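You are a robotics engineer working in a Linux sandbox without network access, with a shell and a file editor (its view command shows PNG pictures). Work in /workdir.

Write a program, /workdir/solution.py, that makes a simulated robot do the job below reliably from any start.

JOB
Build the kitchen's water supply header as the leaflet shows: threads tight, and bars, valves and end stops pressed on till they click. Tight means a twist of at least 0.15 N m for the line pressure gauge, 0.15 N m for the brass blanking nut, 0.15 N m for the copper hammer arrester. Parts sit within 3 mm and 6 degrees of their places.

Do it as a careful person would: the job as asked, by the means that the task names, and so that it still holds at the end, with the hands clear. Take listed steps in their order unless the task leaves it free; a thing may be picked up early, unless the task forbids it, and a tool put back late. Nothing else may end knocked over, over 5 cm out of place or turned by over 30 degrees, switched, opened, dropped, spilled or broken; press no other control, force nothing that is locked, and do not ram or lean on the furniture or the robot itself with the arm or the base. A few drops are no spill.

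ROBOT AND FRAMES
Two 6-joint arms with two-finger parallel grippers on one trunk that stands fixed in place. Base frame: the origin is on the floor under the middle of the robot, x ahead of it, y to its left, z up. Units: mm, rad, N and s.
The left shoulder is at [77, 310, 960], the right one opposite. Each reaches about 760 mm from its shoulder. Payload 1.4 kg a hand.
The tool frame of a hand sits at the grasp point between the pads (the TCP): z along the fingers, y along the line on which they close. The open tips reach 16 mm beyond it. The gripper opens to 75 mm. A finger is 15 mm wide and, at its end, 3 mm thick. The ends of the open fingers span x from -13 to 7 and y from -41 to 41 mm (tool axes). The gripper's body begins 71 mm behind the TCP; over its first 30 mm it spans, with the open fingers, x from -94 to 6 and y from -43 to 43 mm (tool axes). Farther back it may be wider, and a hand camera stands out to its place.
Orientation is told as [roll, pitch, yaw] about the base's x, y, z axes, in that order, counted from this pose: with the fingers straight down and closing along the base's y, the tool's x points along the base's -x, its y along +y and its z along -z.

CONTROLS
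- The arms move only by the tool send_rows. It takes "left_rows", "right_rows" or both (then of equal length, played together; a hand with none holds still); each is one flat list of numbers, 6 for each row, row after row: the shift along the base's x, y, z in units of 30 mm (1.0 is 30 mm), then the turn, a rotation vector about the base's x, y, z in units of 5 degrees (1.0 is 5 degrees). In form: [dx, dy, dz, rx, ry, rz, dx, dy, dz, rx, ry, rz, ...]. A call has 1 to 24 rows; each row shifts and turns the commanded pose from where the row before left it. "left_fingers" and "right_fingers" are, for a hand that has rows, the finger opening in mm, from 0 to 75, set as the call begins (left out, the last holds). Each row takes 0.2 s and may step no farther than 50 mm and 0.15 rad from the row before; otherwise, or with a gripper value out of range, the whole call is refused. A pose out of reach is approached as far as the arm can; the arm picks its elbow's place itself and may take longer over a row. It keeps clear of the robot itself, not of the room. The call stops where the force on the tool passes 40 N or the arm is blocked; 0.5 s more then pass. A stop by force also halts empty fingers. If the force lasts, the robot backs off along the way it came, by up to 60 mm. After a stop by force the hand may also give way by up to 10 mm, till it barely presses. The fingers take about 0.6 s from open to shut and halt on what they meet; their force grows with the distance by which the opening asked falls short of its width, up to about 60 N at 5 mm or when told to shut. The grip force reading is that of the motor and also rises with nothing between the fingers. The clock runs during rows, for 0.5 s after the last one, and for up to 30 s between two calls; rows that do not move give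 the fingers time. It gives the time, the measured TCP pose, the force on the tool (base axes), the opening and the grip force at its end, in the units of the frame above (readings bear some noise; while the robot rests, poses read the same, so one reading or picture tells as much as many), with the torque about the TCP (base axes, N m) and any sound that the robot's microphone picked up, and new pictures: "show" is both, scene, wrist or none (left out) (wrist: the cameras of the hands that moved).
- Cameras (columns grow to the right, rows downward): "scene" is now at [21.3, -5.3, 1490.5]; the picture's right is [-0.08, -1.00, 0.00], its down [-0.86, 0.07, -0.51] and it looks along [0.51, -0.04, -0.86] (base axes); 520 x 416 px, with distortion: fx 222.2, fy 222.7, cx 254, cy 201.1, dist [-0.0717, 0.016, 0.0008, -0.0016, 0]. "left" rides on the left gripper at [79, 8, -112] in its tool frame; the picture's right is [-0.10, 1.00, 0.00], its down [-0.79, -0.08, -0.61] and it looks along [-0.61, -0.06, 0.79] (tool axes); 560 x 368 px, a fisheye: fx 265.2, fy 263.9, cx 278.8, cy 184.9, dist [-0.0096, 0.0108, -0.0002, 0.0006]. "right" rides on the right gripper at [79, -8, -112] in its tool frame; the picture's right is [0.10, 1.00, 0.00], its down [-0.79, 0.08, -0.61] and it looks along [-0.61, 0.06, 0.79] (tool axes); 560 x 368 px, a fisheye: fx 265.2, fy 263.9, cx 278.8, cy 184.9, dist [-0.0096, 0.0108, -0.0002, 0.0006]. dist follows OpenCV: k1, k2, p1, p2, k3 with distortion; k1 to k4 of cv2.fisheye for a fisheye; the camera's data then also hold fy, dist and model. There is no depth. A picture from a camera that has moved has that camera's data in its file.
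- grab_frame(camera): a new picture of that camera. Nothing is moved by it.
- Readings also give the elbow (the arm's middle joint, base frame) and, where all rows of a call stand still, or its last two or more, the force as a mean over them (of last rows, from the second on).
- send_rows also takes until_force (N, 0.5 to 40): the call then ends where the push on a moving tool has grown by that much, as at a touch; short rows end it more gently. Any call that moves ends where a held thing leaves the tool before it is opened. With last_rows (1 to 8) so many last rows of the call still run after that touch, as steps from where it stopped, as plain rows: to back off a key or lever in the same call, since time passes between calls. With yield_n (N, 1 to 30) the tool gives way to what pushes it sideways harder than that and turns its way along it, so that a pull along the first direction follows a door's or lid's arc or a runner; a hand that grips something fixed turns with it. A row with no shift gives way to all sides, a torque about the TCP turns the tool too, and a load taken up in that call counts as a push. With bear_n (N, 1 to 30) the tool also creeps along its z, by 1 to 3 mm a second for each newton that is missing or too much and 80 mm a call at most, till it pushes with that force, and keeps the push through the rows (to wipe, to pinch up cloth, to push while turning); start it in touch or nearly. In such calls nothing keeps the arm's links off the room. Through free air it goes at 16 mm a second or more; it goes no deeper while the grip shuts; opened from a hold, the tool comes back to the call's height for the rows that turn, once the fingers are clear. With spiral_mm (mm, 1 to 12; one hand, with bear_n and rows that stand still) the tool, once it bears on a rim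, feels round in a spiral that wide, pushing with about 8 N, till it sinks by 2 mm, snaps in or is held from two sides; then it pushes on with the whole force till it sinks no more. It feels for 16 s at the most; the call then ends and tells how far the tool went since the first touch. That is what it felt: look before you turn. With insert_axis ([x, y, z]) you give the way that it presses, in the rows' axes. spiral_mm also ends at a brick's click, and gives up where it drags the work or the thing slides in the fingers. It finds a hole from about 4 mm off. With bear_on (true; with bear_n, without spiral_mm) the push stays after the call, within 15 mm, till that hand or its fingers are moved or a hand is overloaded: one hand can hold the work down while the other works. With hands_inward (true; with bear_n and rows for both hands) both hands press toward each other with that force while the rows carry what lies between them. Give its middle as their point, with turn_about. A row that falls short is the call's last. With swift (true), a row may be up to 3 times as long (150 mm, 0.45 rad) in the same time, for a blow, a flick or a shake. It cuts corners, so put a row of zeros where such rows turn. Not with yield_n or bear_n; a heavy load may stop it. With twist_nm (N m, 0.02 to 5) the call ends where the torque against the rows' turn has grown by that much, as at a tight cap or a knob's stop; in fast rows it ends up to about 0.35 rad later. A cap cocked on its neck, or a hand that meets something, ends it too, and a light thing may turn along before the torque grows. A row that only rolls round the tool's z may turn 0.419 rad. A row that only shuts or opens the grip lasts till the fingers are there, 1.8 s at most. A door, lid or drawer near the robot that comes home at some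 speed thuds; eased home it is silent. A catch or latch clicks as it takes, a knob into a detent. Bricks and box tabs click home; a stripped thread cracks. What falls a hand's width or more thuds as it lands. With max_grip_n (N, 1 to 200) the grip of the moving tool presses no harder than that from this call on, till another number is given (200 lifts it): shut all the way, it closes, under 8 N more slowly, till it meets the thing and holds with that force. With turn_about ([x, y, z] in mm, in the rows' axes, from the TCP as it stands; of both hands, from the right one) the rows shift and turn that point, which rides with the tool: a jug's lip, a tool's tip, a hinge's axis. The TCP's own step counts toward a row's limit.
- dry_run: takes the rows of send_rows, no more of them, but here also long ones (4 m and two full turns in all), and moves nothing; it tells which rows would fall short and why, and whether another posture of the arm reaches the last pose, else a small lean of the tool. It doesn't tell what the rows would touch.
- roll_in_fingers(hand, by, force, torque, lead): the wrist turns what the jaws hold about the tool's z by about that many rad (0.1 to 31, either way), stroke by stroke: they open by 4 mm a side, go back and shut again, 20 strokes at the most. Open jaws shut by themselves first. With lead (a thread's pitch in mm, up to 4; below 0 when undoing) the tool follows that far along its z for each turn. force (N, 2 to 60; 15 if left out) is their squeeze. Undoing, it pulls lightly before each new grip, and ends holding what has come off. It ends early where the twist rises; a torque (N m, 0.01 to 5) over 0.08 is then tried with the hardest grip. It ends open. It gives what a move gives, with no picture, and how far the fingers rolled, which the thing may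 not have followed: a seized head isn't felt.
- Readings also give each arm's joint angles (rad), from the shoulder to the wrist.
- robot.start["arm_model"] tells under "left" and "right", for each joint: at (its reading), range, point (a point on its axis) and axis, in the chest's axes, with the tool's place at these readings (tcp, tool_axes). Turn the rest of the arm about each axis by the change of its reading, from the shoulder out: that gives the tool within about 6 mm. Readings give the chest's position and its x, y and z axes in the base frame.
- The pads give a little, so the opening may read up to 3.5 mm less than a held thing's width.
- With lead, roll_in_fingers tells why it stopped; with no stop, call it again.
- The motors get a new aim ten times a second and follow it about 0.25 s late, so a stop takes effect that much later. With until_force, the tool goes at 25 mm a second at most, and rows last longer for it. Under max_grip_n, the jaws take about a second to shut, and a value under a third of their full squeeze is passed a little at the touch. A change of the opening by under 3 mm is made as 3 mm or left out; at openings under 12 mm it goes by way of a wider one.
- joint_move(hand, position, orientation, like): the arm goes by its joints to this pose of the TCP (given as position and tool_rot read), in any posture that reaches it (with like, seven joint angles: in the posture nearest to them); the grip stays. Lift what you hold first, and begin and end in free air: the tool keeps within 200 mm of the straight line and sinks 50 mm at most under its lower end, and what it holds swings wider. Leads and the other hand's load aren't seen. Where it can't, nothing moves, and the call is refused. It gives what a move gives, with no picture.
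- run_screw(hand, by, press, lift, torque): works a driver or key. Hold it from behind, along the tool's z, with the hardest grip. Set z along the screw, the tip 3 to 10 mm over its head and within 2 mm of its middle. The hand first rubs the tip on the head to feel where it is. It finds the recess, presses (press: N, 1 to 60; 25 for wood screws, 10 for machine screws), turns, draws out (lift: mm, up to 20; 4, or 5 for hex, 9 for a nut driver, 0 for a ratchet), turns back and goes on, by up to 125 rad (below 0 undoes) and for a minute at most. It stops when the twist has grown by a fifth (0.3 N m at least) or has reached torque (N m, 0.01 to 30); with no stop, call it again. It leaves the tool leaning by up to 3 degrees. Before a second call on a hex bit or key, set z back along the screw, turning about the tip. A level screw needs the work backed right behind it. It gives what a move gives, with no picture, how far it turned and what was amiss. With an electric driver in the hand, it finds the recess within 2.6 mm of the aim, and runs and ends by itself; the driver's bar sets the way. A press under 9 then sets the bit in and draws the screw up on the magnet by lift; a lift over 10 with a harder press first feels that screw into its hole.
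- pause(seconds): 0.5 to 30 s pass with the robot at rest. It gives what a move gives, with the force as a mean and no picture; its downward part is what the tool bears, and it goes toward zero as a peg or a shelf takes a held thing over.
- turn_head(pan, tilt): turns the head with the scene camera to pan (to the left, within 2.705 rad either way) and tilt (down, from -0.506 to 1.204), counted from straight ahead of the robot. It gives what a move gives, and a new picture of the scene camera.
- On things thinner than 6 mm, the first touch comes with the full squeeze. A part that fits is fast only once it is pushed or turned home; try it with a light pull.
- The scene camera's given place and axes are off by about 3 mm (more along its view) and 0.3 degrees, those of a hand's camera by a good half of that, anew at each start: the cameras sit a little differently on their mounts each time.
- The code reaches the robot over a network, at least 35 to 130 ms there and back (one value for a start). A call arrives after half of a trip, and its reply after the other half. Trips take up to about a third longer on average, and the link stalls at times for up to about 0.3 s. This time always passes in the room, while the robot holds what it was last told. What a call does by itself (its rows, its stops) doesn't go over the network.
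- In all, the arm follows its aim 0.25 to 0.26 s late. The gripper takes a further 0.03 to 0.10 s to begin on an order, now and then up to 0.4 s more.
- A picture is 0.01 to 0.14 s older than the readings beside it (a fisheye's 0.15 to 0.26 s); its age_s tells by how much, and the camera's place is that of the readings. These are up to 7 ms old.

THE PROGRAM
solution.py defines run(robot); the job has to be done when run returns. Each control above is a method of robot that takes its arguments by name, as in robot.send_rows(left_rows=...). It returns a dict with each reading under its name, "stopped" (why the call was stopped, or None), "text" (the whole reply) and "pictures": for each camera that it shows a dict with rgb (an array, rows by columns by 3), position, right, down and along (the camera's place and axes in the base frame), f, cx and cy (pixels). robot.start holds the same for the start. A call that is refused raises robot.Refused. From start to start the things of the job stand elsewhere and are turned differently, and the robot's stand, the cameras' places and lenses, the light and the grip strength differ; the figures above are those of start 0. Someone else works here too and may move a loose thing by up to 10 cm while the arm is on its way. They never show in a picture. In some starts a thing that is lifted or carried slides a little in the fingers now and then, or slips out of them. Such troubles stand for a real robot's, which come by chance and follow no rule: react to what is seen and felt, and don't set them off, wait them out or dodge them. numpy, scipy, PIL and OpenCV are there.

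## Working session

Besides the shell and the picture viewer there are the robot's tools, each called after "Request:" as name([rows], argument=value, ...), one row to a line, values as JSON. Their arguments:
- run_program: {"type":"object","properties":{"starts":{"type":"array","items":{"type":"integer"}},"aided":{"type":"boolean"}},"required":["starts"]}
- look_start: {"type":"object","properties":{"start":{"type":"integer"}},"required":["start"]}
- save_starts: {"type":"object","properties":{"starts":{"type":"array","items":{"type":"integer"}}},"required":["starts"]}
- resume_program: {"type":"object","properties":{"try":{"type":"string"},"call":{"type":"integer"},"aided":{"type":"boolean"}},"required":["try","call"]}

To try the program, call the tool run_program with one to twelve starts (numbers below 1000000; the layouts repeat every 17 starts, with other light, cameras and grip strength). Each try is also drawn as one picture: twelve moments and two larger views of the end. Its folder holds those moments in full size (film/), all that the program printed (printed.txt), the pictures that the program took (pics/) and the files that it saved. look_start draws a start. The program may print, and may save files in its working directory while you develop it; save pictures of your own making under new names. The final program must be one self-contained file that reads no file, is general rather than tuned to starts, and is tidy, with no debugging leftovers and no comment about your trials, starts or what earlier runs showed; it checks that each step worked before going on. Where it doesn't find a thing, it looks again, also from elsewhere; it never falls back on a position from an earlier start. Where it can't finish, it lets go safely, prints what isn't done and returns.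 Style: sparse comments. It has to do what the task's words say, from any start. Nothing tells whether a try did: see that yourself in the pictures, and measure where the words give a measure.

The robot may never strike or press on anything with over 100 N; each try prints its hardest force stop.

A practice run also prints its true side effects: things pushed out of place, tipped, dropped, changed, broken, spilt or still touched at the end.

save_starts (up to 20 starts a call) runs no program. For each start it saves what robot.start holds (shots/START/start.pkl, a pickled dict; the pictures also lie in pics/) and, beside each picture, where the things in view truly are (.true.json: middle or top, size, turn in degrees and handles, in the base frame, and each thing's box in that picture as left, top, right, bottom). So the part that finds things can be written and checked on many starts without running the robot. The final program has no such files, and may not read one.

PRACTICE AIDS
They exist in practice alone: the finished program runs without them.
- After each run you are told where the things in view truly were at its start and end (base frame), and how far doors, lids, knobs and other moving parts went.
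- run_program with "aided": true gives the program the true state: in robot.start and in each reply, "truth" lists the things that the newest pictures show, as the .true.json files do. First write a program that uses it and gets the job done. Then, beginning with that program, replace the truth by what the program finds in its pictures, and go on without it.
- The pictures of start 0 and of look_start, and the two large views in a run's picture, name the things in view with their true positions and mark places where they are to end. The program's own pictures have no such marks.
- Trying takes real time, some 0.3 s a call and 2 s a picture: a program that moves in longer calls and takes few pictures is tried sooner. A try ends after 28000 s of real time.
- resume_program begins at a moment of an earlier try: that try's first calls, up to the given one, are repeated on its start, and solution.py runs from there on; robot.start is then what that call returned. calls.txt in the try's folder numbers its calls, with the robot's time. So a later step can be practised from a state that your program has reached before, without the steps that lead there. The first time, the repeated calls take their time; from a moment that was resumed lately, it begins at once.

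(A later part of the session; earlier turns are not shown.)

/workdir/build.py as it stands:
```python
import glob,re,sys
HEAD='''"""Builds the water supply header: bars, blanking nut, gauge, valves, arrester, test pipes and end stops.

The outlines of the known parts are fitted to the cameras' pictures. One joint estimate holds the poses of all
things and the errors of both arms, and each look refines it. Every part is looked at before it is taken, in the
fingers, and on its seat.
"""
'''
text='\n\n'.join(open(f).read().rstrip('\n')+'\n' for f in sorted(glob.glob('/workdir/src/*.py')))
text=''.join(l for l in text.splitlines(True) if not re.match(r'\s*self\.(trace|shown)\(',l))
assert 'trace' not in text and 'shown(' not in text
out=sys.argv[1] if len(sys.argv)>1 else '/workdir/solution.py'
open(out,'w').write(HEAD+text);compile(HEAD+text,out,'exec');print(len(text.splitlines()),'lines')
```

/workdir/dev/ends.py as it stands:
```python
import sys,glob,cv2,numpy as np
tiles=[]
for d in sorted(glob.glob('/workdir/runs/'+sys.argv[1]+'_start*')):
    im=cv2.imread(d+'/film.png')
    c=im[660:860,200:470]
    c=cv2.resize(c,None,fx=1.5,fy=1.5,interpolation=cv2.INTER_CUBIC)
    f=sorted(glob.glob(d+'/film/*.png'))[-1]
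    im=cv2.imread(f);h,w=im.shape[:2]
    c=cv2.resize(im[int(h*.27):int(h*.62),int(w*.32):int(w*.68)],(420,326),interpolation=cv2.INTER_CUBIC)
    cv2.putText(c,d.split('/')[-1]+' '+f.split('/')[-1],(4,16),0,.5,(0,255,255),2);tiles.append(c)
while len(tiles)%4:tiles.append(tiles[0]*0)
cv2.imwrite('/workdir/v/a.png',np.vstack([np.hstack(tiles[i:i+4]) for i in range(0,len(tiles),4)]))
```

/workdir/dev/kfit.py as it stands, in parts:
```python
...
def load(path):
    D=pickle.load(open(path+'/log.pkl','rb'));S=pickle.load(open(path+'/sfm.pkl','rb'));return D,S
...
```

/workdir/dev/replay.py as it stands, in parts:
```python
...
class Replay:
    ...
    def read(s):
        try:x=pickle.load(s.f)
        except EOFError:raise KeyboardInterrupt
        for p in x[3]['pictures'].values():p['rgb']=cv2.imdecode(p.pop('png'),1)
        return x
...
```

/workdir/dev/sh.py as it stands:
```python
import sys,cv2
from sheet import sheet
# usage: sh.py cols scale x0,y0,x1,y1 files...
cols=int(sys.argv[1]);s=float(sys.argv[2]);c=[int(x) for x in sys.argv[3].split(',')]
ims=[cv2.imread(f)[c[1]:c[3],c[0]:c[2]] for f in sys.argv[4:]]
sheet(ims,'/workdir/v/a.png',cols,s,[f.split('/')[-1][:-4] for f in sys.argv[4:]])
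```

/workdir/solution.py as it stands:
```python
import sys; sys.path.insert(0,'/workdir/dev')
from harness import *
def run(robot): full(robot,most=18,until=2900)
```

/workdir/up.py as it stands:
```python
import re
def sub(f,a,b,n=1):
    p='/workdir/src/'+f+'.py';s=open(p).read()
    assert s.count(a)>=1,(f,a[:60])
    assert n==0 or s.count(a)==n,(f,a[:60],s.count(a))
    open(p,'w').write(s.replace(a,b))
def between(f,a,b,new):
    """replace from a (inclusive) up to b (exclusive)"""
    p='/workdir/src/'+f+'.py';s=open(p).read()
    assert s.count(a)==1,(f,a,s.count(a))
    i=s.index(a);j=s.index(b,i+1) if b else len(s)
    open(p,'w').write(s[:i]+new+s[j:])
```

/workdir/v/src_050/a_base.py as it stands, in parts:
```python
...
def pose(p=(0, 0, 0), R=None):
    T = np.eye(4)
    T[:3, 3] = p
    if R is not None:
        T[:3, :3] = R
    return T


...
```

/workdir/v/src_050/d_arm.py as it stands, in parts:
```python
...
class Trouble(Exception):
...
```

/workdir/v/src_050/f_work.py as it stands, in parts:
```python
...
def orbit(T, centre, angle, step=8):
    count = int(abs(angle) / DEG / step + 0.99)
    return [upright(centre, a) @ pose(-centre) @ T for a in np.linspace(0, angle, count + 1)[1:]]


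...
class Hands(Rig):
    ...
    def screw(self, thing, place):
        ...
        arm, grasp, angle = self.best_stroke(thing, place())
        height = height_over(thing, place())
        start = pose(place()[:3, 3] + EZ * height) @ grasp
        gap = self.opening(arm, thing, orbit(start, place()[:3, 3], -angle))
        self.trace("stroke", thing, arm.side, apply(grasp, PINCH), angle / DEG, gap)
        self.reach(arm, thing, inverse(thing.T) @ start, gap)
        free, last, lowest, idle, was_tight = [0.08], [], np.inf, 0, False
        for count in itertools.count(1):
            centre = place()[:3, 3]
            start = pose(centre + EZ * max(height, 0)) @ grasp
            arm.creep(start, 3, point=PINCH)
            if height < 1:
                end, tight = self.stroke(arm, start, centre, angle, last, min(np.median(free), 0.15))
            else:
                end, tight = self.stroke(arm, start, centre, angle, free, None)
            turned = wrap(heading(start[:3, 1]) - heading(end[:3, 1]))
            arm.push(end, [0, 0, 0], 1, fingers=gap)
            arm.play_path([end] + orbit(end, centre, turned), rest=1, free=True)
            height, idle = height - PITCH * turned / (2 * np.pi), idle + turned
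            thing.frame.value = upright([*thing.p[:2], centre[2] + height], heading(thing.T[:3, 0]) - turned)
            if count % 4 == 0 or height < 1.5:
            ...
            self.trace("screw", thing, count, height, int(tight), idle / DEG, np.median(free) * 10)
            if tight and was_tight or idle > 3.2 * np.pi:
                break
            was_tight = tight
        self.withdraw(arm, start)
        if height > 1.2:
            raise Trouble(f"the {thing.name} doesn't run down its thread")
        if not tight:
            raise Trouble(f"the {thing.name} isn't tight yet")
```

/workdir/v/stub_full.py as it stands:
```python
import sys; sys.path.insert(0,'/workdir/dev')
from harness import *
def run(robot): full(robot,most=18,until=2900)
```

```bash
cd /workdir; F='grep -v -e " lever " -e "^[a-z]"'; awk '/checkpoint 07/{on=1} /checkpoint 08/{on=0} /checkpoint 13/{on=1} /checkpoint 14/{on=0} /checkpoint 18/{on=1} on' runs/050_start217/log.txt | grep -e press -e check -e snap -e "look blue pipe" | cut -c1-150; echo; grep -B9 -A14 "^!! #510" runs/050_start225/log.txt | grep -v -e " lever " -e "^[a-z]"| cut -c1-150; echo;  grep -B8 -A6 "^!! #875" runs/050_start233/log.txt | grep -v -e " lever " -e "^[a-z]"| cut -c1-170
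```

```text
== checkpoint 07 at call 492 t=836.8 cpu 52
  #508 t=865.9 press blue valve 4 [ -5.5 -10.3   4.3] [ 1.  -1.   4.8 -0.2 -0.4 -0.1]
  #509 t=867.2 press blue valve 9 [-4.1 -7.4 10.5] [-0.1  1.3  3.9  0.2 -0.4  0.2]
  #510 t=868.7 press blue valve 14 [-0.6  0.8 15.3] [-0.5  1.3  3.   0.3 -0.2  0.4]
  #511 t=870.1 press blue valve 19 [-2.4 -5.9 17.9] [-0.5  1.4  2.3  0.4  0.   0.2]
  #512  ['heard: snap']
  #512 t=871.5 press blue valve 24 [ 0.9  5.5 23. ] [-1.6  1.9 -3.2  0.3  0.4  0.5]
  #516 t=876.3 check blue valve [ 0.1 -0.2 -0.3] [-0.6 -0.5  0.4]
== checkpoint 13 at call 757 t=1258.1 cpu 72
  #759 look blue pipe q [71] [ 594.4 -191.3  748.8] [ 0.   0.1 14.5] err [ 1.4 -3.4 -0.7] tilt 0
  #766 look blue pipe q [66] [487.1 139.2 856.9] [-0.2  1.3 31.5] inhand [ 0.4 -0.4 52.1] (-1, 46) err [ 1.8 -2.5 -0.6] tilt 0
  #771 look blue pipe q [65] [487.7 135.4 841.1] [-0.2  1.3 32.2] inhand [ 0.3 -0.4 52.2] (-2, 47) err [ 1.5 -3.2 -0.5] tilt 0
  #772 t=1282.0 press blue pipe 4 [-0.5 -0.4  1.8] [-0.8 -1.6 -1.  -0.1  0.1  2.3]
  #773 t=1283.3 press blue pipe 9 [-0.9 -0.2  6.9] [-1.  -1.  -0.7 -0.1  0.2  2.4]
  #777 look blue pipe q [66] [489.5 136.6 830. ] [ 0.1 -0.9 30. ] err [ 2.  -2.6 -0.5] tilt 1
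  #777 t=1287.8 check blue pipe [-0.  -0.4 -0.4] [ 0.1 -0.9 30. ]
== checkpoint 18 at call 862 t=1413.0 cpu 82
  #870 look blue pipe q [60] [489.7 137.4 830.5] [  0.8  -1.1 -20. ] err [ 1.9 -2.1 -0. ] tilt 1
  #874 t=1432.4 press stop 4 [-0.7  0.3  5.4] [ 1.  -0.2  0.6 -0.  -0.1 -1.4]
  #875 t=1433.8 press stop 9 [-0.1  0.8  9.3] [ 1.6  0.8  1.6 -0.  -0.2 -1.5]
  #876  ['heard: snap']
  #876 t=1435.2 press stop 14 [ 0.7 -0.4 14. ] [ 0.9  0.5  1.3  0.1  0.  -1.5]
  #880 look blue pipe q [36, 38] [488.7 136.5 830.4] [ -0.   0. -20.] err [ 1.7 -2.5 -0.1] tilt 1
  #880 t=1439.3 check stop [-0.4 -0.4 -0.1] [ -0.5  -0.6 -20. ]
== checkpoint 19 at call 880 t=1439.3 cpu 83

  #502 t=881.4 lower blue valve 0 [0. 0. 0.] [-0.7  0.3 11.3  0.9  1.4  0.2]
  #503 t=883.9 press blue valve 4 [-0.2 -0.7  5.5] [ 0.6 -1.   8.4 -0.3 -0.7  0.1]
  #504 t=885.3 press blue valve 9 [-0.6  0.7 10.3] [-0.4  0.4  4.9 -0.2 -0.1  0.1]
  #505 t=886.6 press blue valve 14 [ 0.   1.  15.6] [ 0.4 -0.3  4.  -0.1 -0.2  0.2]
  #506  ['heard: snap']
  #506 t=888.0 press blue valve 19 [ 1.   0.8 18.7] [-0.4 -0.7  0.6 -0.2  0.1  0. ]
  #510 look blue valve q [73] [491.6  43.8 793.8] [ -1.3  -0.3 173. ] err [ 3.2  2.7 -0.2] tilt 1
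  #510 t=893.4 check blue valve [-0.3  0.2 -0.1] [-0.1  0.8 -7.4]
!! #510 t=893.4 Trouble("the blue valve isn't home")
LEG blue valve left True 0.4 h [ 0.  0. 40.] from (-17, 21) to (-10, 20) [491.3  44.  793.8] [-0. -0.  1.]
  #513 look blue valve q [72] [491.5  44.  794.1] [ -1.9  -0.  173.5] err [2.9 3.  0.1] tilt 1
  #516 t=907.8 press blue valve 4 [ 0.3 -0.9  2.8] [-0.1  0.1  0.1  0.3 -0.  -0.7]
  #520 look blue valve q [70] [491.   44.  794.5] [ -0.6   0.4 179.9] err [2.9 4.2 0.5] tilt 0
  #520 t=911.8 check blue valve [ 0.3 -0.   0.7] [ 0.3  0.3 -0.5]
== checkpoint 08 at call 520 t=911.8 cpu 72
LEG arrester left False 2.4 h [ 0.  0. 45.] from (-8, 20) to (-70, 20) [352.2  -5.8 739.4] [0. 0. 1.]
  #522 look arrester q [69, 69, 72] [565.9 258.  749.7] [ 0.1  0.2 27.9]
  #527 look arrester q [58, 59, 58] [349.2  -6.  753.7] [  0.2   0.5 -32.1] inhand [-0.9  0.3 45.3] (-38, 20)
  #533 look arrester q [78, 76, 77] [353.6  -5.1 739.7] [  0.1   0.4 -34.6]
LEG arrester right True 0.2 h [ 0.  0. 45.] from (-15, 30) to (30, 29) [ 592.6 -135.5  793.3] [ 0. -0.  1.]

== checkpoint 15 at call 863 t=1479.1 cpu 121
LEG stop left True 1.3 h [ 0.  0. 20.] from (-67, 50) to (0, 50) [639.2  87.6 886.9] [0. 0. 1.]
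  #865 look stop q [67] [519.3 249.5 749.2] [-0.  -0.3  3.5]
  #870 look stop q [29, 68] [645.1  86.1 910.3] [-3.3 -4.1 69.2] inhand [-0.9  1.6 33.4] (-69, 45)
  #870 look red pipe q [63] [639.2  87.8 829.8] [ 0. -0. 70.] err [ 1.2 -2.2 -0.7] tilt 0
  #874 t=1496.6 lower stop 0 [0.  0.2 0. ] [-8.6  2.   0.8  0.8  2.6 -0.8]
  #875 look stop q [52, 70] [634.3  88.8 888.2] [-2.9 -5.2 66.8] inhand [-0.6  0.6 33.5] (-67, 37)
  #875 t=1496.6 lower stop 0 [0.  0.2 0. ] [-4.8  1.2  1.3  0.6 -5.5 -3.2]
!! #875 t=1496.6 Trouble("the left arm can't reach [633.  87. 926.]")
  #884 look stop q [70] [ 438.7 -121.5  739.3] [-0.1 -0.  -3.3]
LEG stop left True 1.3 h [ 0.  0. 20.] from (-53, 50) to (-20, 50) [639.1  87.6 886.9] [0. 0. 1.]
  #886 look stop q [64] [ 438.7 -121.3  739.5] [-0.  -0.3 -3.3]
  #891 look stop q [50, 53, 53] [639.6  87.8 923.9] [ 0.1 -0.  30.1] inhand [-1.5  1.3 18.9] (-50, 50)
  #891 look red pipe q [65] [639.1  87.7 829.4] [ 0.  -0.2 30. ] err [ 1.  -2.3 -1.1] tilt 1
```

```bash
cd /workdir/dev; cat > t71.py <<'E'
import pickle,glob,numpy as np,collections
C=collections.Counter();big=[]
for d in sorted(glob.glob('/workdir/runs/03[05689]_*')+glob.glob('/workdir/runs/04[46]_*')+glob.glob('/workdir/runs/05*')):
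    try:f=open(d+'/calls.pkl','rb')
    except OSError:continue
    last={}
    while True:
        try:n,name,kw,r=pickle.load(f)
        except Exception:break
        tr=r.get('truth');tr=tr.get('things') if isinstance(tr,dict) else tr
        for x in tr or ():
            if 'stop' in x['name'] and 'centre' in x and abs(x['centre'][2]-900)<1.1:
                c=np.array(x['centre'][:2]);k=(round((c[0]-38)/50),round(c[1]/10));last[k]=(c-[k[0]*50+38,k[1]*10],x.get('tilt'))
    for k,(e,t) in last.items():
        C[tuple(int(v) for v in e)]+=1
        if abs(e).max()>1.5:big.append((d.split('/')[-1],k,e,t))
print(sum(C.values()),sorted(C.items()));print(big)
E
timeout 550 python3 t71.py | cut -c1-900
```

```text
140 [((-2, -1), 1), ((0, -1), 31), ((0, 0), 94), ((1, -1), 1), ((1, 0), 13)]
[('050_start217', (9, 14), array([-2., -1.]), 1)]
```

```bash
cd /workdir; python3 build.py; cp solution.py v/built_051.py; cat > /tmp/lint.py <<'E'
import ast,re,collections
src=open('/workdir/solution.py').read();tree=ast.parse(src)
words=collections.Counter(re.findall(r'\w+',src))
for n in ast.walk(tree):
    if isinstance(n,(ast.FunctionDef,ast.ClassDef)) and words[n.name]<2 and not n.name.startswith('__'):print('unused def',n.name)
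    if isinstance(n,ast.FunctionDef):
        st={x.id for x in ast.walk(n) if isinstance(x,ast.Name) and isinstance(x.ctx,ast.Store)}|{a.arg for a in n.args.args}
        ld={x.id for x in ast.walk(n) if isinstance(x,ast.Name) and isinstance(x.ctx,ast.Load)}
        u=st-ld-{'_','self'}
        if u:print('unused in',n.name,u)
for n in tree.body:
    if isinstance(n,ast.Assign):
        for x in ast.walk(n):
            if isinstance(x,ast.Name) and isinstance(x.ctx,ast.Store) and words[x.id]<2:print('unused const',x.id)
st={x.attr for x in ast.walk(tree) if isinstance(x,ast.Attribute) and isinstance(x.ctx,ast.Store)}
ld={x.attr for x in ast.walk(tree) if isinstance(x,ast.Attribute) and isinstance(x.ctx,ast.Load)}
print('unused attrs',st-ld,'longest',max(map(len,src.splitlines())))
E
python3 /tmp/lint.py; grep -n "#" solution.py | grep -v -- "-----" | cut -c1-170; grep -n "print(" solution.py | cut -c1-140
```

```text
2263 lines
unused attrs set() longest 143
651:        # Blur widens a whole outline and shading shifts it; such errors don't average out along it.
1353:# How far over its seat a part first meets its mate, and below what height it has surely slipped in.
1358:# Where a mate may lie from the aim: along the line of sight, which a picture tells least well, and across it.
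1667:            # A picture tells the distance of a held thing poorly; the height at which it met the rim tells it better.
2076:        # A valve looks alike at both ends; they are still known if it has only rolled or been shifted.
2116:        # Parts with colours of their own come first, so that their brass isn't taken for the nut or a stop.
2190:            # A valve looks alike at both ends, but the wrong one slides home without a click.
1698:            print(f"pressing the {thing.name}: {stop}")
2219:        print(trouble)
2255:                print(trouble)
2269:    print("Not done: " + ", ".join(left) if left else "The header is built.")
```

```bash
cd /workdir; cat > /tmp/u3.py <<'E'
from up import *
sub('f_work','''            centre = place()[:3, 3]
            start = pose(centre + EZ * max''','''            centre, free_twist = place()[:3, 3], min(np.median(free), 0.15)
            start = pose(centre + EZ * max''')
sub('f_work','''last, min(np.median(free), 0.15))''','''last, free_twist)''')
sub('f_work','''            raise Trouble(f"the {thing.name} isn't tight yet")''','''            raise Trouble(f"the {thing.name} isn't tight yet")
        print(f"the {thing.name} is tight at {last[-1] - free_twist:.2f} N m")''')
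E
PYTHONPATH=. python3 /tmp/u3.py; python3 build.py; python3 /tmp/lint.py; cp solution.py v/built_051.py; rm -rf v/src_051; cp -r src v/src_051; grep -n "free_twist" solution.py | cut -c1-150
```

```text
2264 lines
unused attrs set() longest 143
1719:    def stroke(self, arm, start, centre, angle, twists, free_twist):
1722:        path = orbit(start, centre, -angle, 8 if free_twist is None else 4)
1723:        for piece in [[start] + path] if free_twist is None else [path[i:i + 2] for i in range(0, len(path), 2)]:
1726:            if free_twist is not None and is_tight(np.array(twists) - free_twist):
1739:            centre, free_twist = place()[:3, 3], min(np.median(free), 0.15)
1743:                end, tight = self.stroke(arm, start, centre, angle, last, free_twist)
1766:        print(f"the {thing.name} is tight at {last[-1] - free_twist:.2f} N m")
```

Request:
run_program(starts=[312,313,314,315,316,317,318,319], aided=false)

```text
start 312: the program ran to its end; ended at 1487 s after 888 calls; force stops 0; side effects: none; picture: runs/051_start312/film.png
truly, at the start (base frame, mm): red test pipe middle [412.0, -253.0, 787.0], turned -94.0 degrees; red test pipe middle [579.0, -264.0, 787.0], turned -94.0 degrees; blue test pipe middle [468.0, -256.0, 787.0], turned -94.0 degrees; blue test pipe middle [635.0, -268.0, 787.0], turned -94.0 degrees; blue test pipe middle [524.0, -260.0, 787.0], turned -94.0 degrees; red header bar middle [524.0, 406.0, 773.0], turned -6.0 degrees; red push-fit valve middle [357.0, -318.0, 754.0], turned 144.0 degrees; brass end stop middle [399.0, 276.0, 763.0], turned -96.0 degrees; red push-fit valve middle [575.0, -336.0, 779.0], turned -4.0 degrees; brass end stop middle [566.0, 259.0, 763.0], turned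 -96.0 degrees; blue header bar middle [531.0, -436.0, 771.0], turned 19.0 degrees; blue push-fit valve middle [463.0, -328.0, 779.0], turned -4.0 degrees; brass end stop middle [455.0, 270.0, 763.0], turned -96.0 degrees; blue push-fit valve middle [630.0, -339.0, 779.0], turned -4.0 degrees; brass end stop middle [622.0, 253.0, 763.0], turned -96.0 degrees; blue push-fit valve middle [519.0, -332.0, 779.0], turned -4.0 degrees
truly, at the end (base frame, mm): red test pipe middle [638.0, 30.0, 868.0], turned -68.0 degrees; red test pipe middle [638.0, 90.0, 868.0], turned -127.0 degrees; blue test pipe middle [538.0, 30.0, 868.0], turned -9.0 degrees; blue test pipe middle [538.0, 90.0, 868.0], turned -79.0 degrees; blue test pipe middle [538.0, -31.0, 868.0], turned -79.0 degrees; red header bar middle [638.0, 11.0, 789.0], turned -90.0 degrees; red push-fit valve middle [632.0, 90.0, 823.0], turned -90.0 degrees; brass end stop middle [538.0, 90.0, 900.0], turned -103.0 degrees; red push-fit valve middle [632.0, 30.0, 823.0], turned -90.0 degrees; brass end stop middle [638.0, 30.0, 900.0], turned -162.0 degrees; blue header bar middle [538.0, 11.0, 789.0], turned -90.0 degrees; blue push-fit valve middle [532.0, 30.0, 823.0], turned -90.0 degrees; brass end stop middle [538.0, 30.0, 900.0], turned -57.0 degrees; blue push-fit valve middle [532.0, 90.0, 823.0], turned -89.0 degrees; brass end stop middle [638.0, 90.0, 900.0], turned -97.0 degrees; blue push-fit valve middle [532.0, -30.0, 823.0], turned -91.0 degrees
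the nut is tight at 0.54 N m
the gauge is tight at 0.87 N m
the blue valve isn't home
the arrester is tight at 0.45 N m
The header is built.

start 313: the program ran to its end; ended at 1519 s after 926 calls; force stops 0; side effects: none; picture: runs/051_start313/film.png
truly, at the start (base frame, mm): red test pipe middle [402.0, -213.0, 787.0], turned -89.0 degrees; red test pipe middle [570.0, -211.0, 787.0], turned -89.0 degrees; blue test pipe middle [458.0, -212.0, 787.0], turned -89.0 degrees; blue test pipe middle [626.0, -210.0, 787.0], turned -89.0 degrees; blue test pipe middle [514.0, -212.0, 787.0], turned -89.0 degrees; red header bar middle [523.0, 405.0, 773.0], turned 2.0 degrees; red push-fit valve middle [403.0, -285.0, 779.0], turned 1.0 degrees; brass end stop middle [417.0, 258.0, 763.0], turned -88.0 degrees; red push-fit valve middle [571.0, -283.0, 779.0], turned 1.0 degrees; brass end stop middle [585.0, 265.0, 763.0], turned -88.0 degrees; blue header bar middle [515.0, -350.0, 773.0], turned 1.0 degrees; blue push-fit valve middle [459.0, -284.0, 779.0], turned 1.0 degrees; brass end stop middle [473.0, 260.0, 763.0], turned -88.0 degrees; blue push-fit valve middle [627.0, -282.0, 779.0], turned 1.0 degrees; brass end stop middle [641.0, 267.0, 763.0], turned -88.0 degrees; blue push-fit valve middle [515.0, -284.0, 779.0], turned 1.0 degrees
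truly, at the end (base frame, mm): red test pipe middle [638.0, 79.0, 868.0], turned -51.0 degrees; red test pipe middle [639.0, 140.0, 868.0], turned -50.0 degrees; blue test pipe middle [538.0, 80.0, 868.0], turned -7.0 degrees; blue test pipe middle [538.0, 140.0, 868.0], turned -97.0 degrees; blue test pipe middle [538.0, 20.0, 868.0], turned -32.0 degrees; red header bar middle [638.0, 61.0, 789.0], turned -90.0 degrees; red push-fit valve middle [632.0, 80.0, 823.0], turned -90.0 degrees; brass end stop middle [538.0, 20.0, 900.0], turned -53.0 degrees; red push-fit valve middle [632.0, 140.0, 823.0], turned -90.0 degrees; brass end stop middle [638.0, 79.0, 900.0], turned -78.0 degrees; blue header bar middle [538.0, 61.0, 789.0], turned -90.0 degrees; blue push-fit valve middle [532.0, 80.0, 823.0], turned -90.0 degrees; brass end stop middle [538.0, 79.0, 900.0], turned -40.0 degrees; blue push-fit valve middle [532.0, 140.0, 823.0], turned -90.0 degrees; brass end stop middle [538.0, 140.0, 900.0], turned -100.0 degrees; blue push-fit valve middle [532.0, 20.0, 823.0], turned -90.0 degrees
the nut is tight at 0.42 N m
the gauge is tight at 0.78 N m
the arrester is tight at 0.54 N m
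The header is built.

start 314: the program ran to its end; ended at 1585 s after 968 calls; force stops 0; side effects: none; picture: runs/051_start314/film.png
truly, at the start (base frame, mm): red test pipe middle [407.0, -194.0, 787.0], turned -86.0 degrees; red test pipe middle [575.0, -181.0, 787.0], turned -86.0 degrees; blue test pipe middle [463.0, -190.0, 787.0], turned -86.0 degrees; blue test pipe middle [631.0, -177.0, 787.0], turned -86.0 degrees; blue test pipe middle [519.0, -186.0, 787.0], turned -86.0 degrees; red header bar middle [529.0, 425.0, 773.0], turned 0.0 degrees; red push-fit valve middle [413.0, -266.0, 779.0], turned 4.0 degrees; brass end stop middle [418.0, 283.0, 763.0], turned -90.0 degrees; red push-fit valve middle [580.0, -253.0, 779.0], turned 4.0 degrees; brass end stop middle [586.0, 283.0, 763.0], turned -90.0 degrees; blue header bar middle [528.0, -323.0, 773.0], turned 4.0 degrees; blue push-fit valve middle [468.0, -262.0, 779.0], turned 4.0 degrees; brass end stop middle [474.0, 283.0, 763.0], turned -90.0 degrees; blue push-fit valve middle [636.0, -249.0, 779.0], turned 4.0 degrees; brass end stop middle [642.0, 283.0, 763.0], turned -90.0 degrees; blue push-fit valve middle [524.0, -257.0, 779.0], turned 4.0 degrees
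truly, at the end (base frame, mm): red test pipe middle [638.0, 80.0, 868.0], turned -50.0 degrees; red test pipe middle [638.0, 140.0, 868.0], turned -68.0 degrees; blue test pipe middle [539.0, 80.0, 868.0], turned -5.0 degrees; blue test pipe middle [539.0, 140.0, 868.0], turned -74.0 degrees; blue test pipe middle [538.0, 19.0, 868.0], turned -32.0 degrees; red header bar middle [638.0, 61.0, 789.0], turned -90.0 degrees; red push-fit valve middle [632.0, 80.0, 823.0], turned -90.0 degrees; brass end stop middle [538.0, 19.0, 900.0], turned -58.0 degrees; red push-fit valve middle [632.0, 140.0, 823.0], turned -90.0 degrees; brass end stop middle [638.0, 80.0, 900.0], turned -80.0 degrees; blue header bar middle [538.0, 61.0, 789.0], turned -90.0 degrees; blue push-fit valve middle [532.0, 80.0, 823.0], turned -90.0 degrees; brass end stop middle [539.0, 79.0, 900.0], turned -49.0 degrees; blue push-fit valve middle [532.0, 140.0, 823.0], turned -90.0 degrees; brass end stop middle [538.0, 140.0, 900.0], turned -103.0 degrees; blue push-fit valve middle [532.0, 20.0, 823.0], turned -91.0 degrees
the nut is tight at 0.41 N m
the gauge is tight at 2.11 N m
the red valve sits badly in the fingers
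the arrester sits badly in the fingers
the arrester is tight at 0.57 N m
The header is built.

start 315: the program ran to its end; ended at 1520 s after 937 calls; force stops 0; side effects: none; picture: runs/051_start315/film.png
truly, at the start (base frame, mm): red test pipe middle [410.0, -193.0, 787.0], turned -95.0 degrees; red test pipe middle [577.0, -208.0, 787.0], turned -95.0 degrees; blue test pipe middle [466.0, -198.0, 787.0], turned -95.0 degrees; blue test pipe middle [633.0, -213.0, 787.0], turned -95.0 degrees; blue test pipe middle [521.0, -203.0, 787.0], turned -95.0 degrees; red header bar middle [522.0, 412.0, 773.0], turned -2.0 degrees; red push-fit valve middle [403.0, -264.0, 779.0], turned -5.0 degrees; brass end stop middle [407.0, 274.0, 763.0], turned -92.0 degrees; red push-fit valve middle [570.0, -280.0, 779.0], turned -5.0 degrees; brass end stop middle [575.0, 269.0, 763.0], turned -92.0 degrees; blue header bar middle [508.0, -340.0, 773.0], turned -5.0 degrees; blue push-fit valve middle [459.0, -270.0, 779.0], turned -5.0 degrees; brass end stop middle [463.0, 272.0, 763.0], turned -92.0 degrees; blue push-fit valve middle [626.0, -285.0, 779.0], turned -5.0 degrees; brass end stop middle [687.0, 263.0, 752.0], turned 94.0 degrees; blue push-fit valve middle [515.0, -275.0, 779.0], turned -5.0 degrees
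truly, at the end (base frame, mm): red test pipe middle [638.0, 80.0, 868.0], turned -60.0 degrees; red test pipe middle [639.0, 140.0, 868.0], turned -69.0 degrees; blue test pipe middle [538.0, 80.0, 868.0], turned -4.0 degrees; blue test pipe middle [538.0, 139.0, 868.0], turned -84.0 degrees; blue test pipe middle [539.0, 20.0, 868.0], turned -41.0 degrees; red header bar middle [638.0, 61.0, 789.0], turned -90.0 degrees; red push-fit valve middle [632.0, 80.0, 823.0], turned -90.0 degrees; brass end stop middle [539.0, 19.0, 900.0], turned -55.0 degrees; red push-fit valve middle [632.0, 140.0, 823.0], turned -90.0 degrees; brass end stop middle [638.0, 79.0, 900.0], turned -80.0 degrees; blue header bar middle [538.0, 61.0, 789.0], turned -90.0 degrees; blue push-fit valve middle [532.0, 20.0, 823.0], turned -90.0 degrees; brass end stop middle [538.0, 80.0, 900.0], turned 177.0 degrees; blue push-fit valve middle [532.0, 140.0, 823.0], turned -89.0 degrees; brass end stop middle [538.0, 139.0, 900.0], turned -170.0 degrees; blue push-fit valve middle [532.0, 80.0, 823.0], turned -90.0 degrees
the nut is tight at 0.36 N m
the gauge is tight at 1.05 N m
the arrester is tight at 0.35 N m
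The header is built.

start 316: the program ran to its end; ended at 1436 s after 854 calls; force stops 0; side effects: none; picture: runs/051_start316/film.png
truly, at the start (base frame, mm): red test pipe middle [370.0, -233.0, 787.0], turned -90.0 degrees; red test pipe middle [538.0, -233.0, 787.0], turned -90.0 degrees; blue test pipe middle [426.0, -233.0, 787.0], turned -90.0 degrees; blue test pipe middle [594.0, -233.0, 787.0], turned -90.0 degrees; blue test pipe middle [482.0, -233.0, 787.0], turned -90.0 degrees; red header bar middle [495.0, 431.0, 773.0], turned -7.0 degrees; red push-fit valve middle [370.0, -305.0, 779.0], turned 0.0 degrees; brass end stop middle [366.0, 304.0, 763.0], turned -97.0 degrees; red push-fit valve middle [538.0, -305.0, 779.0], turned 0.0 degrees; brass end stop middle [533.0, 283.0, 763.0], turned -97.0 degrees; blue header bar middle [481.0, -371.0, 773.0], turned 0.0 degrees; blue push-fit valve middle [426.0, -305.0, 779.0], turned 0.0 degrees; brass end stop middle [422.0, 297.0, 763.0], turned -97.0 degrees; blue push-fit valve middle [594.0, -305.0, 779.0], turned 0.0 degrees; brass end stop middle [589.0, 276.0, 763.0], turned -97.0 degrees; blue push-fit valve middle [482.0, -305.0, 779.0], turned 0.0 degrees
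truly, at the end (base frame, mm): red test pipe middle [588.0, 80.0, 868.0], turned -46.0 degrees; red test pipe middle [588.0, 140.0, 868.0], turned -144.0 degrees; blue test pipe middle [488.0, 20.0, 868.0], turned -18.0 degrees; blue test pipe middle [488.0, 80.0, 868.0], turned -74.0 degrees; blue test pipe middle [488.0, 140.0, 868.0], turned -14.0 degrees; red header bar middle [588.0, 61.0, 789.0], turned -90.0 degrees; red push-fit valve middle [582.0, 80.0, 823.0], turned -90.0 degrees; brass end stop middle [488.0, 140.0, 900.0], turned 169.0 degrees; red push-fit valve middle [582.0, 140.0, 823.0], turned -90.0 degrees; brass end stop middle [588.0, 80.0, 900.0], turned -159.0 degrees; blue header bar middle [488.0, 61.0, 789.0], turned -90.0 degrees; blue push-fit valve middle [482.0, 80.0, 823.0], turned -90.0 degrees; brass end stop middle [488.0, 80.0, 900.0], turned 165.0 degrees; blue push-fit valve middle [482.0, 140.0, 823.0], turned -90.0 degrees; brass end stop middle [488.0, 20.0, 900.0], turned -137.0 degrees; blue push-fit valve middle [482.0, 20.0, 823.0], turned -91.0 degrees
the nut is tight at 0.57 N m
the gauge is tight at 1.66 N m
the arrester is tight at 0.36 N m
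The header is built.

start 317: the program ran to its end; ended at 1609 s after 1000 calls; force stops 0; side effects: none; picture: runs/051_start317/film.png
truly, at the start (base frame, mm): red test pipe middle [399.0, -231.0, 787.0], turned -92.0 degrees; red test pipe middle [567.0, -236.0, 787.0], turned -92.0 degrees; blue test pipe middle [455.0, -232.0, 787.0], turned -92.0 degrees; blue test pipe middle [623.0, -237.0, 787.0], turned -92.0 degrees; blue test pipe middle [511.0, -234.0, 787.0], turned -92.0 degrees; red header bar middle [513.0, 422.0, 773.0], turned 0.0 degrees; red push-fit valve middle [397.0, -303.0, 779.0], turned -2.0 degrees; brass end stop middle [402.0, 280.0, 763.0], turned -90.0 degrees; red push-fit valve middle [565.0, -308.0, 779.0], turned -2.0 degrees; brass end stop middle [570.0, 280.0, 763.0], turned -90.0 degrees; blue header bar middle [506.0, -372.0, 773.0], turned -2.0 degrees; blue push-fit valve middle [453.0, -304.0, 779.0], turned -2.0 degrees; brass end stop middle [458.0, 280.0, 763.0], turned -90.0 degrees; blue push-fit valve middle [621.0, -309.0, 779.0], turned -2.0 degrees; brass end stop middle [626.0, 280.0, 763.0], turned -90.0 degrees; blue push-fit valve middle [509.0, -306.0, 779.0], turned -2.0 degrees
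truly, at the end (base frame, mm): red test pipe middle [638.0, 80.0, 868.0], turned -59.0 degrees; red test pipe middle [637.0, 140.0, 868.0], turned 51.0 degrees; blue test pipe middle [538.0, 80.0, 868.0], turned 0.0 degrees; blue test pipe middle [538.0, 140.0, 868.0], turned -91.0 degrees; blue test pipe middle [538.0, 20.0, 868.0], turned -119.0 degrees; red header bar middle [638.0, 61.0, 789.0], turned -90.0 degrees; red push-fit valve middle [632.0, 80.0, 823.0], turned -90.0 degrees; brass end stop middle [538.0, 80.0, 900.0], turned -109.0 degrees; red push-fit valve middle [632.0, 140.0, 823.0], turned -90.0 degrees; brass end stop middle [638.0, 80.0, 900.0], turned -150.0 degrees; blue header bar middle [538.0, 61.0, 789.0], turned -90.0 degrees; blue push-fit valve middle [532.0, 80.0, 823.0], turned -90.0 degrees; brass end stop middle [538.0, 20.0, 900.0], turned -179.0 degrees; blue push-fit valve middle [532.0, 140.0, 823.0], turned -90.0 degrees; brass end stop middle [538.0, 140.0, 900.0], turned -91.0 degrees; blue push-fit valve middle [532.0, 20.0, 823.0], turned -90.0 degrees
the nut is tight at 0.74 N m
the gauge is tight at 1.09 N m
the arrester is tight at 0.68 N m
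The header is built.

start 318: the program ran to its end; ended at 1706 s after 991 calls; force stops 0; side effects: none; picture: runs/051_start318/film.png
truly, at the start (base frame, mm): red test pipe middle [401.0, -225.0, 787.0], turned -87.0 degrees; red test pipe middle [569.0, -217.0, 787.0], turned -87.0 degrees; blue test pipe middle [457.0, -222.0, 787.0], turned -87.0 degrees; blue test pipe middle [624.0, -214.0, 787.0], turned -87.0 degrees; blue test pipe middle [513.0, -219.0, 787.0], turned -87.0 degrees; red header bar middle [514.0, 393.0, 773.0], turned 1.0 degrees; red push-fit valve middle [367.0, -293.0, 754.0], turned 177.0 degrees; brass end stop middle [407.0, 249.0, 763.0], turned -89.0 degrees; red push-fit valve middle [572.0, -288.0, 779.0], turned 3.0 degrees; brass end stop middle [575.0, 253.0, 763.0], turned -89.0 degrees; blue header bar middle [519.0, -357.0, 773.0], turned 3.0 degrees; blue push-fit valve middle [460.0, -294.0, 779.0], turned 3.0 degrees; brass end stop middle [463.0, 250.0, 763.0], turned -89.0 degrees; blue push-fit valve middle [647.0, -278.0, 763.0], turned -1.0 degrees; brass end stop middle [631.0, 254.0, 763.0], turned -89.0 degrees; blue push-fit valve middle [516.0, -291.0, 779.0], turned 3.0 degrees
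truly, at the end (base frame, mm): red test pipe middle [639.0, 30.0, 868.0], turned -53.0 degrees; red test pipe middle [638.0, 90.0, 868.0], turned -130.0 degrees; blue test pipe middle [539.0, 30.0, 868.0], turned -14.0 degrees; blue test pipe middle [539.0, 90.0, 868.0], turned -72.0 degrees; blue test pipe middle [538.0, -30.0, 868.0], turned -39.0 degrees; red header bar middle [638.0, 11.0, 789.0], turned -90.0 degrees; red push-fit valve middle [632.0, 90.0, 823.0], turned -90.0 degrees; brass end stop middle [538.0, -30.0, 900.0], turned 171.0 degrees; red push-fit valve middle [632.0, 30.0, 823.0], turned -89.0 degrees; brass end stop middle [639.0, 30.0, 900.0], turned -137.0 degrees; blue header bar middle [538.0, 11.0, 789.0], turned -90.0 degrees; blue push-fit valve middle [532.0, 30.0, 823.0], turned -91.0 degrees; brass end stop middle [539.0, 29.0, 900.0], turned -46.0 degrees; blue push-fit valve middle [532.0, 90.0, 823.0], turned -90.0 degrees; brass end stop middle [539.0, 90.0, 900.0], turned -130.0 degrees; blue push-fit valve middle [532.0, -30.0, 823.0], turned -90.0 degrees
the nut is tight at 0.37 N m
the gauge is tight at 0.65 N m
the red valve hasn't clicked
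the arrester is tight at 0.36 N m
The header is built.

start 319: the program ran to its end; ended at 1664 s after 1002 calls; force stops 0; side effects: none; picture: runs/051_start319/film.png
truly, at the start (base frame, mm): red test pipe middle [369.0, -191.0, 787.0], turned -89.0 degrees; red test pipe middle [537.0, -189.0, 787.0], turned -89.0 degrees; blue test pipe middle [425.0, -190.0, 787.0], turned -89.0 degrees; blue test pipe middle [593.0, -188.0, 787.0], turned -89.0 degrees; blue test pipe middle [481.0, -190.0, 787.0], turned -89.0 degrees; red header bar middle [483.0, 411.0, 773.0], turned 6.0 degrees; red push-fit valve middle [369.0, -263.0, 779.0], turned 1.0 degrees; brass end stop middle [386.0, 259.0, 763.0], turned -84.0 degrees; red push-fit valve middle [537.0, -261.0, 779.0], turned 1.0 degrees; brass end stop middle [554.0, 275.0, 763.0], turned -84.0 degrees; blue header bar middle [481.0, -328.0, 773.0], turned 1.0 degrees; blue push-fit valve middle [425.0, -262.0, 779.0], turned 1.0 degrees; brass end stop middle [442.0, 264.0, 763.0], turned -84.0 degrees; blue push-fit valve middle [593.0, -260.0, 779.0], turned 1.0 degrees; brass end stop middle [609.0, 280.0, 763.0], turned -84.0 degrees; blue push-fit valve middle [481.0, -262.0, 779.0], turned 1.0 degrees
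truly, at the end (base frame, mm): red test pipe middle [588.0, 80.0, 868.0], turned -61.0 degrees; red test pipe middle [588.0, 139.0, 868.0], turned -135.0 degrees; blue test pipe middle [488.0, 79.0, 868.0], turned -14.0 degrees; blue test pipe middle [488.0, 139.0, 868.0], turned -54.0 degrees; blue test pipe middle [489.0, 20.0, 868.0], turned -10.0 degrees; red header bar middle [588.0, 61.0, 789.0], turned -90.0 degrees; red push-fit valve middle [582.0, 80.0, 823.0], turned -89.0 degrees; brass end stop middle [489.0, 20.0, 900.0], turned -55.0 degrees; red push-fit valve middle [582.0, 140.0, 823.0], turned -90.0 degrees; brass end stop middle [588.0, 139.0, 900.0], turned -105.0 degrees; blue header bar middle [488.0, 61.0, 789.0], turned -90.0 degrees; blue push-fit valve middle [482.0, 20.0, 823.0], turned -90.0 degrees; brass end stop middle [488.0, 79.0, 900.0], turned -49.0 degrees; blue push-fit valve middle [482.0, 140.0, 823.0], turned -91.0 degrees; brass end stop middle [488.0, 139.0, 900.0], turned -135.0 degrees; blue push-fit valve middle [482.0, 80.0, 823.0], turned -90.0 degrees
the nut can't be found
the nut has left its thread
the nut is tight at 1.40 N m
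the gauge is tight at 1.83 N m
the red valve has to be taken another way
the red valve has to be taken another way
the arrester is tight at 0.29 N m
the stop isn't where it was
The header is built.
```

```bash
cd /workdir; python3 dev/ends.py 051; python3 - <<'E'
import cv2,glob,numpy as np
a=cv2.resize(cv2.imread('/workdir/v/a.png'),None,fx=.75,fy=.75,interpolation=cv2.INTER_AREA)
cv2.imwrite('/workdir/v/b.png',a)
E
ls runs/051_start319/pics/*.png | xargs -n1 basename | sed 's/.png//' | head -100 | tr '\n' ' '
```

```text
000_left 000_right 000_scene 003_scene 006_left 008_left 011_left 013_left 015_left 018_left 020_left 023_left 025_left 027_left 031_right 034_right 036_right 038_right 041_right 043_right 046_right 048_right 050_right 053_right 057_left 060_left 063_left 067_left 070_left 074_left 077_left 079_left 082_scene 083_scene 085_left 088_left 090_left 093_left 096_left 099_left 1004_left 1008_left 1016_left 1018_left 101_left 1023_left 1029_left 1032_left 1036_left 103_left 1043_left 1046_left 1052_left 1057_left 1064_left 106_left 108_left 110_left 113_left 115_left 117_left 121_left 123_left 126_left 128_left 131_left 134_right 136_right 139_right 142_left 144_left 148_right 150_right 152_right 155_right 157_right 160_right 162_right 165_right 167_right 169_right 173_left 179_left 184_left 186_left 196_left 200_right 207_right 212_right 214_right 224_right 227_scene 229_left 232_left 234_left 241_left 245_left 247_left 254_right 275_right 
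```

View /workdir/v/b.png

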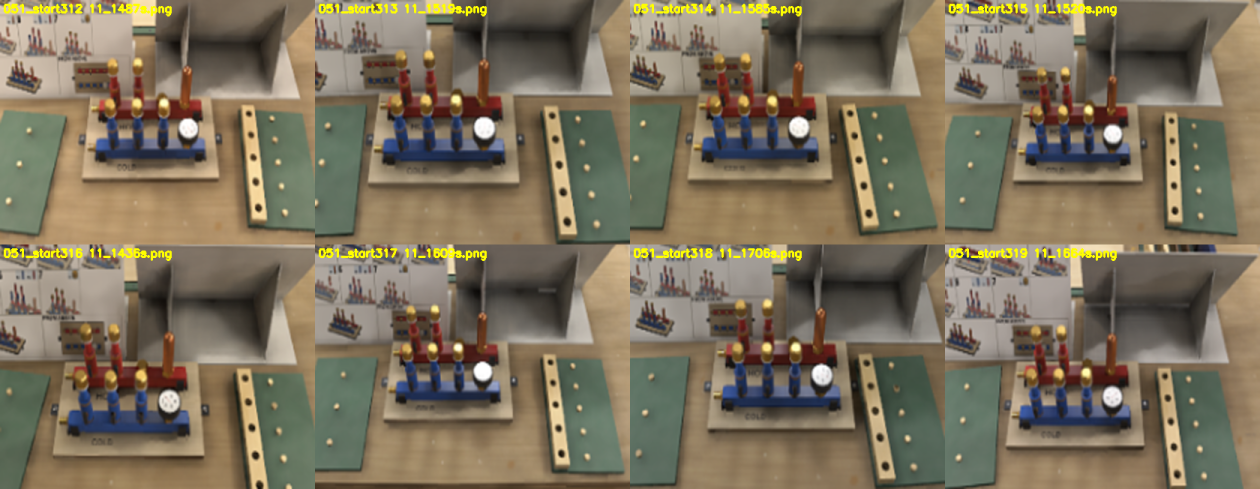

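```bash
cd /workdir; python3 dev/sh.py 3 0.75 0,0,560,368 runs/051_start319/pics/{063,067,070,074,229,232}_left.png; cp v/stub_full.py solution.py; sed -i 's/most=18/upto=5,most=18/' solution.py
```

```text
(no output)
```

View /workdir/v/a.png

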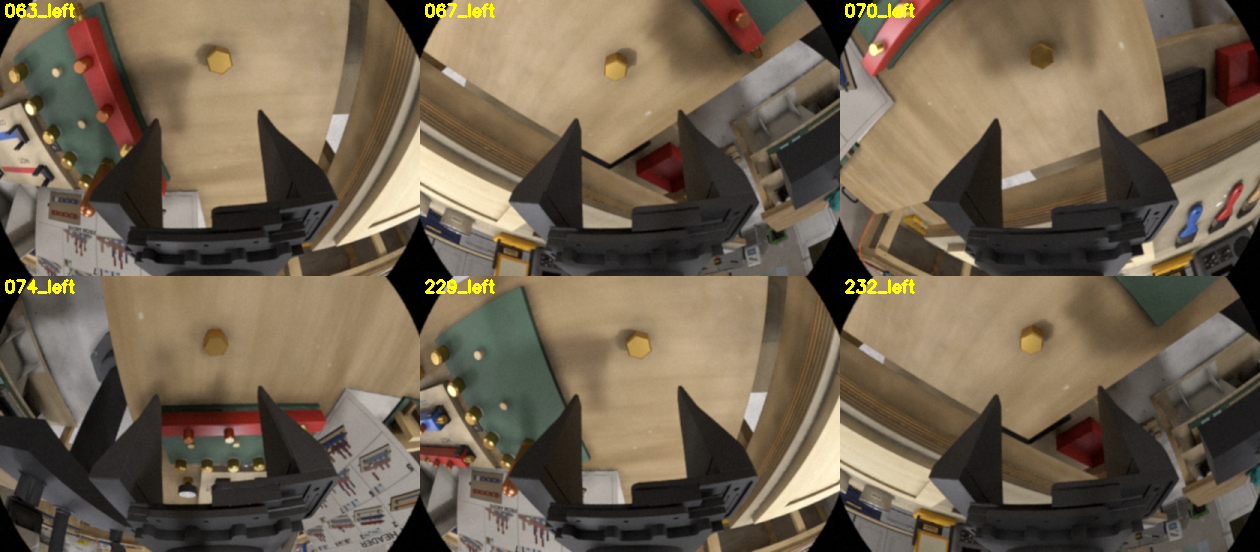

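```bash
cd /workdir; cat > /tmp/u4.py <<'E'
from up import *
sub('f_work','''        path = orbit(start, centre, -angle, 8 if free_twist is None else 4)
''','''        # In a wide grip the twist rises faster, so its pieces are shorter.
        path = orbit(start, centre, -angle, 8 if free_twist is None else 4 if arm.gap < 40 else 2)
''')
E
PYTHONPATH=. python3 /tmp/u4.py; rm -rf v/src_052; cp -r src v/src_052; cat solution.py
```

```text
import sys; sys.path.insert(0,'/workdir/dev')
from harness import *
def run(robot): full(robot,upto=5,most=18,until=2900)
```

Request:
run_program(starts=[319], aided=true)

```text
start 319: the program ran to its end; ended at 743 s after 446 calls; force stops 0; side effects: none; picture: runs/052_start319/film.png
truly, at the start (base frame, mm): red test pipe middle [369.0, -191.0, 787.0], turned -89.0 degrees; red test pipe middle [537.0, -189.0, 787.0], turned -89.0 degrees; blue test pipe middle [425.0, -190.0, 787.0], turned -89.0 degrees; blue test pipe middle [593.0, -188.0, 787.0], turned -89.0 degrees; blue test pipe middle [481.0, -190.0, 787.0], turned -89.0 degrees; red header bar middle [483.0, 411.0, 773.0], turned 6.0 degrees; red push-fit valve middle [369.0, -263.0, 779.0], turned 1.0 degrees; brass end stop middle [386.0, 259.0, 763.0], turned -84.0 degrees; red push-fit valve middle [537.0, -261.0, 779.0], turned 1.0 degrees; brass end stop middle [554.0, 275.0, 763.0], turned -84.0 degrees; blue header bar middle [481.0, -328.0, 773.0], turned 1.0 degrees; blue push-fit valve middle [425.0, -262.0, 779.0], turned 1.0 degrees; brass end stop middle [442.0, 264.0, 763.0], turned -84.0 degrees; blue push-fit valve middle [593.0, -260.0, 779.0], turned 1.0 degrees; brass end stop middle [609.0, 280.0, 763.0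], turned -84.0 degrees; blue push-fit valve middle [481.0, -262.0, 779.0], turned 1.0 degrees
truly, at the end (base frame, mm): red test pipe middle [369.0, -191.0, 787.0], turned -89.0 degrees; red test pipe middle [537.0, -189.0, 787.0], turned -89.0 degrees; blue test pipe middle [425.0, -190.0, 787.0], turned -89.0 degrees; blue test pipe middle [593.0, -188.0, 787.0], turned -89.0 degrees; blue test pipe middle [481.0, -190.0, 787.0], turned -89.0 degrees; red header bar middle [588.0, 61.0, 789.0], turned -90.0 degrees; red push-fit valve middle [582.0, 140.0, 823.0], turned -90.0 degrees; brass end stop middle [386.0, 259.0, 763.0], turned -84.0 degrees; red push-fit valve middle [582.0, 80.0, 823.0], turned -90.0 degrees; brass end stop middle [554.0, 275.0, 763.0], turned -84.0 degrees; blue header bar middle [488.0, 61.0, 789.0], turned -90.0 degrees; blue push-fit valve middle [425.0, -262.0, 779.0], turned 1.0 degrees; brass end stop middle [442.0, 264.0, 763.0], turned -84.0 degrees; blue push-fit valve middle [593.0, -260.0, 779.0], turned 1.0 degrees; brass end stop middle [609.0, 280.0, 763.0], turned -84.0 degrees; blue push-fit valve middle [481.0, -262.0, 779.0], turned 1.0 degrees
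DONE 6 of 20 t 742.5 cpu 52 real 697 MB 405
```

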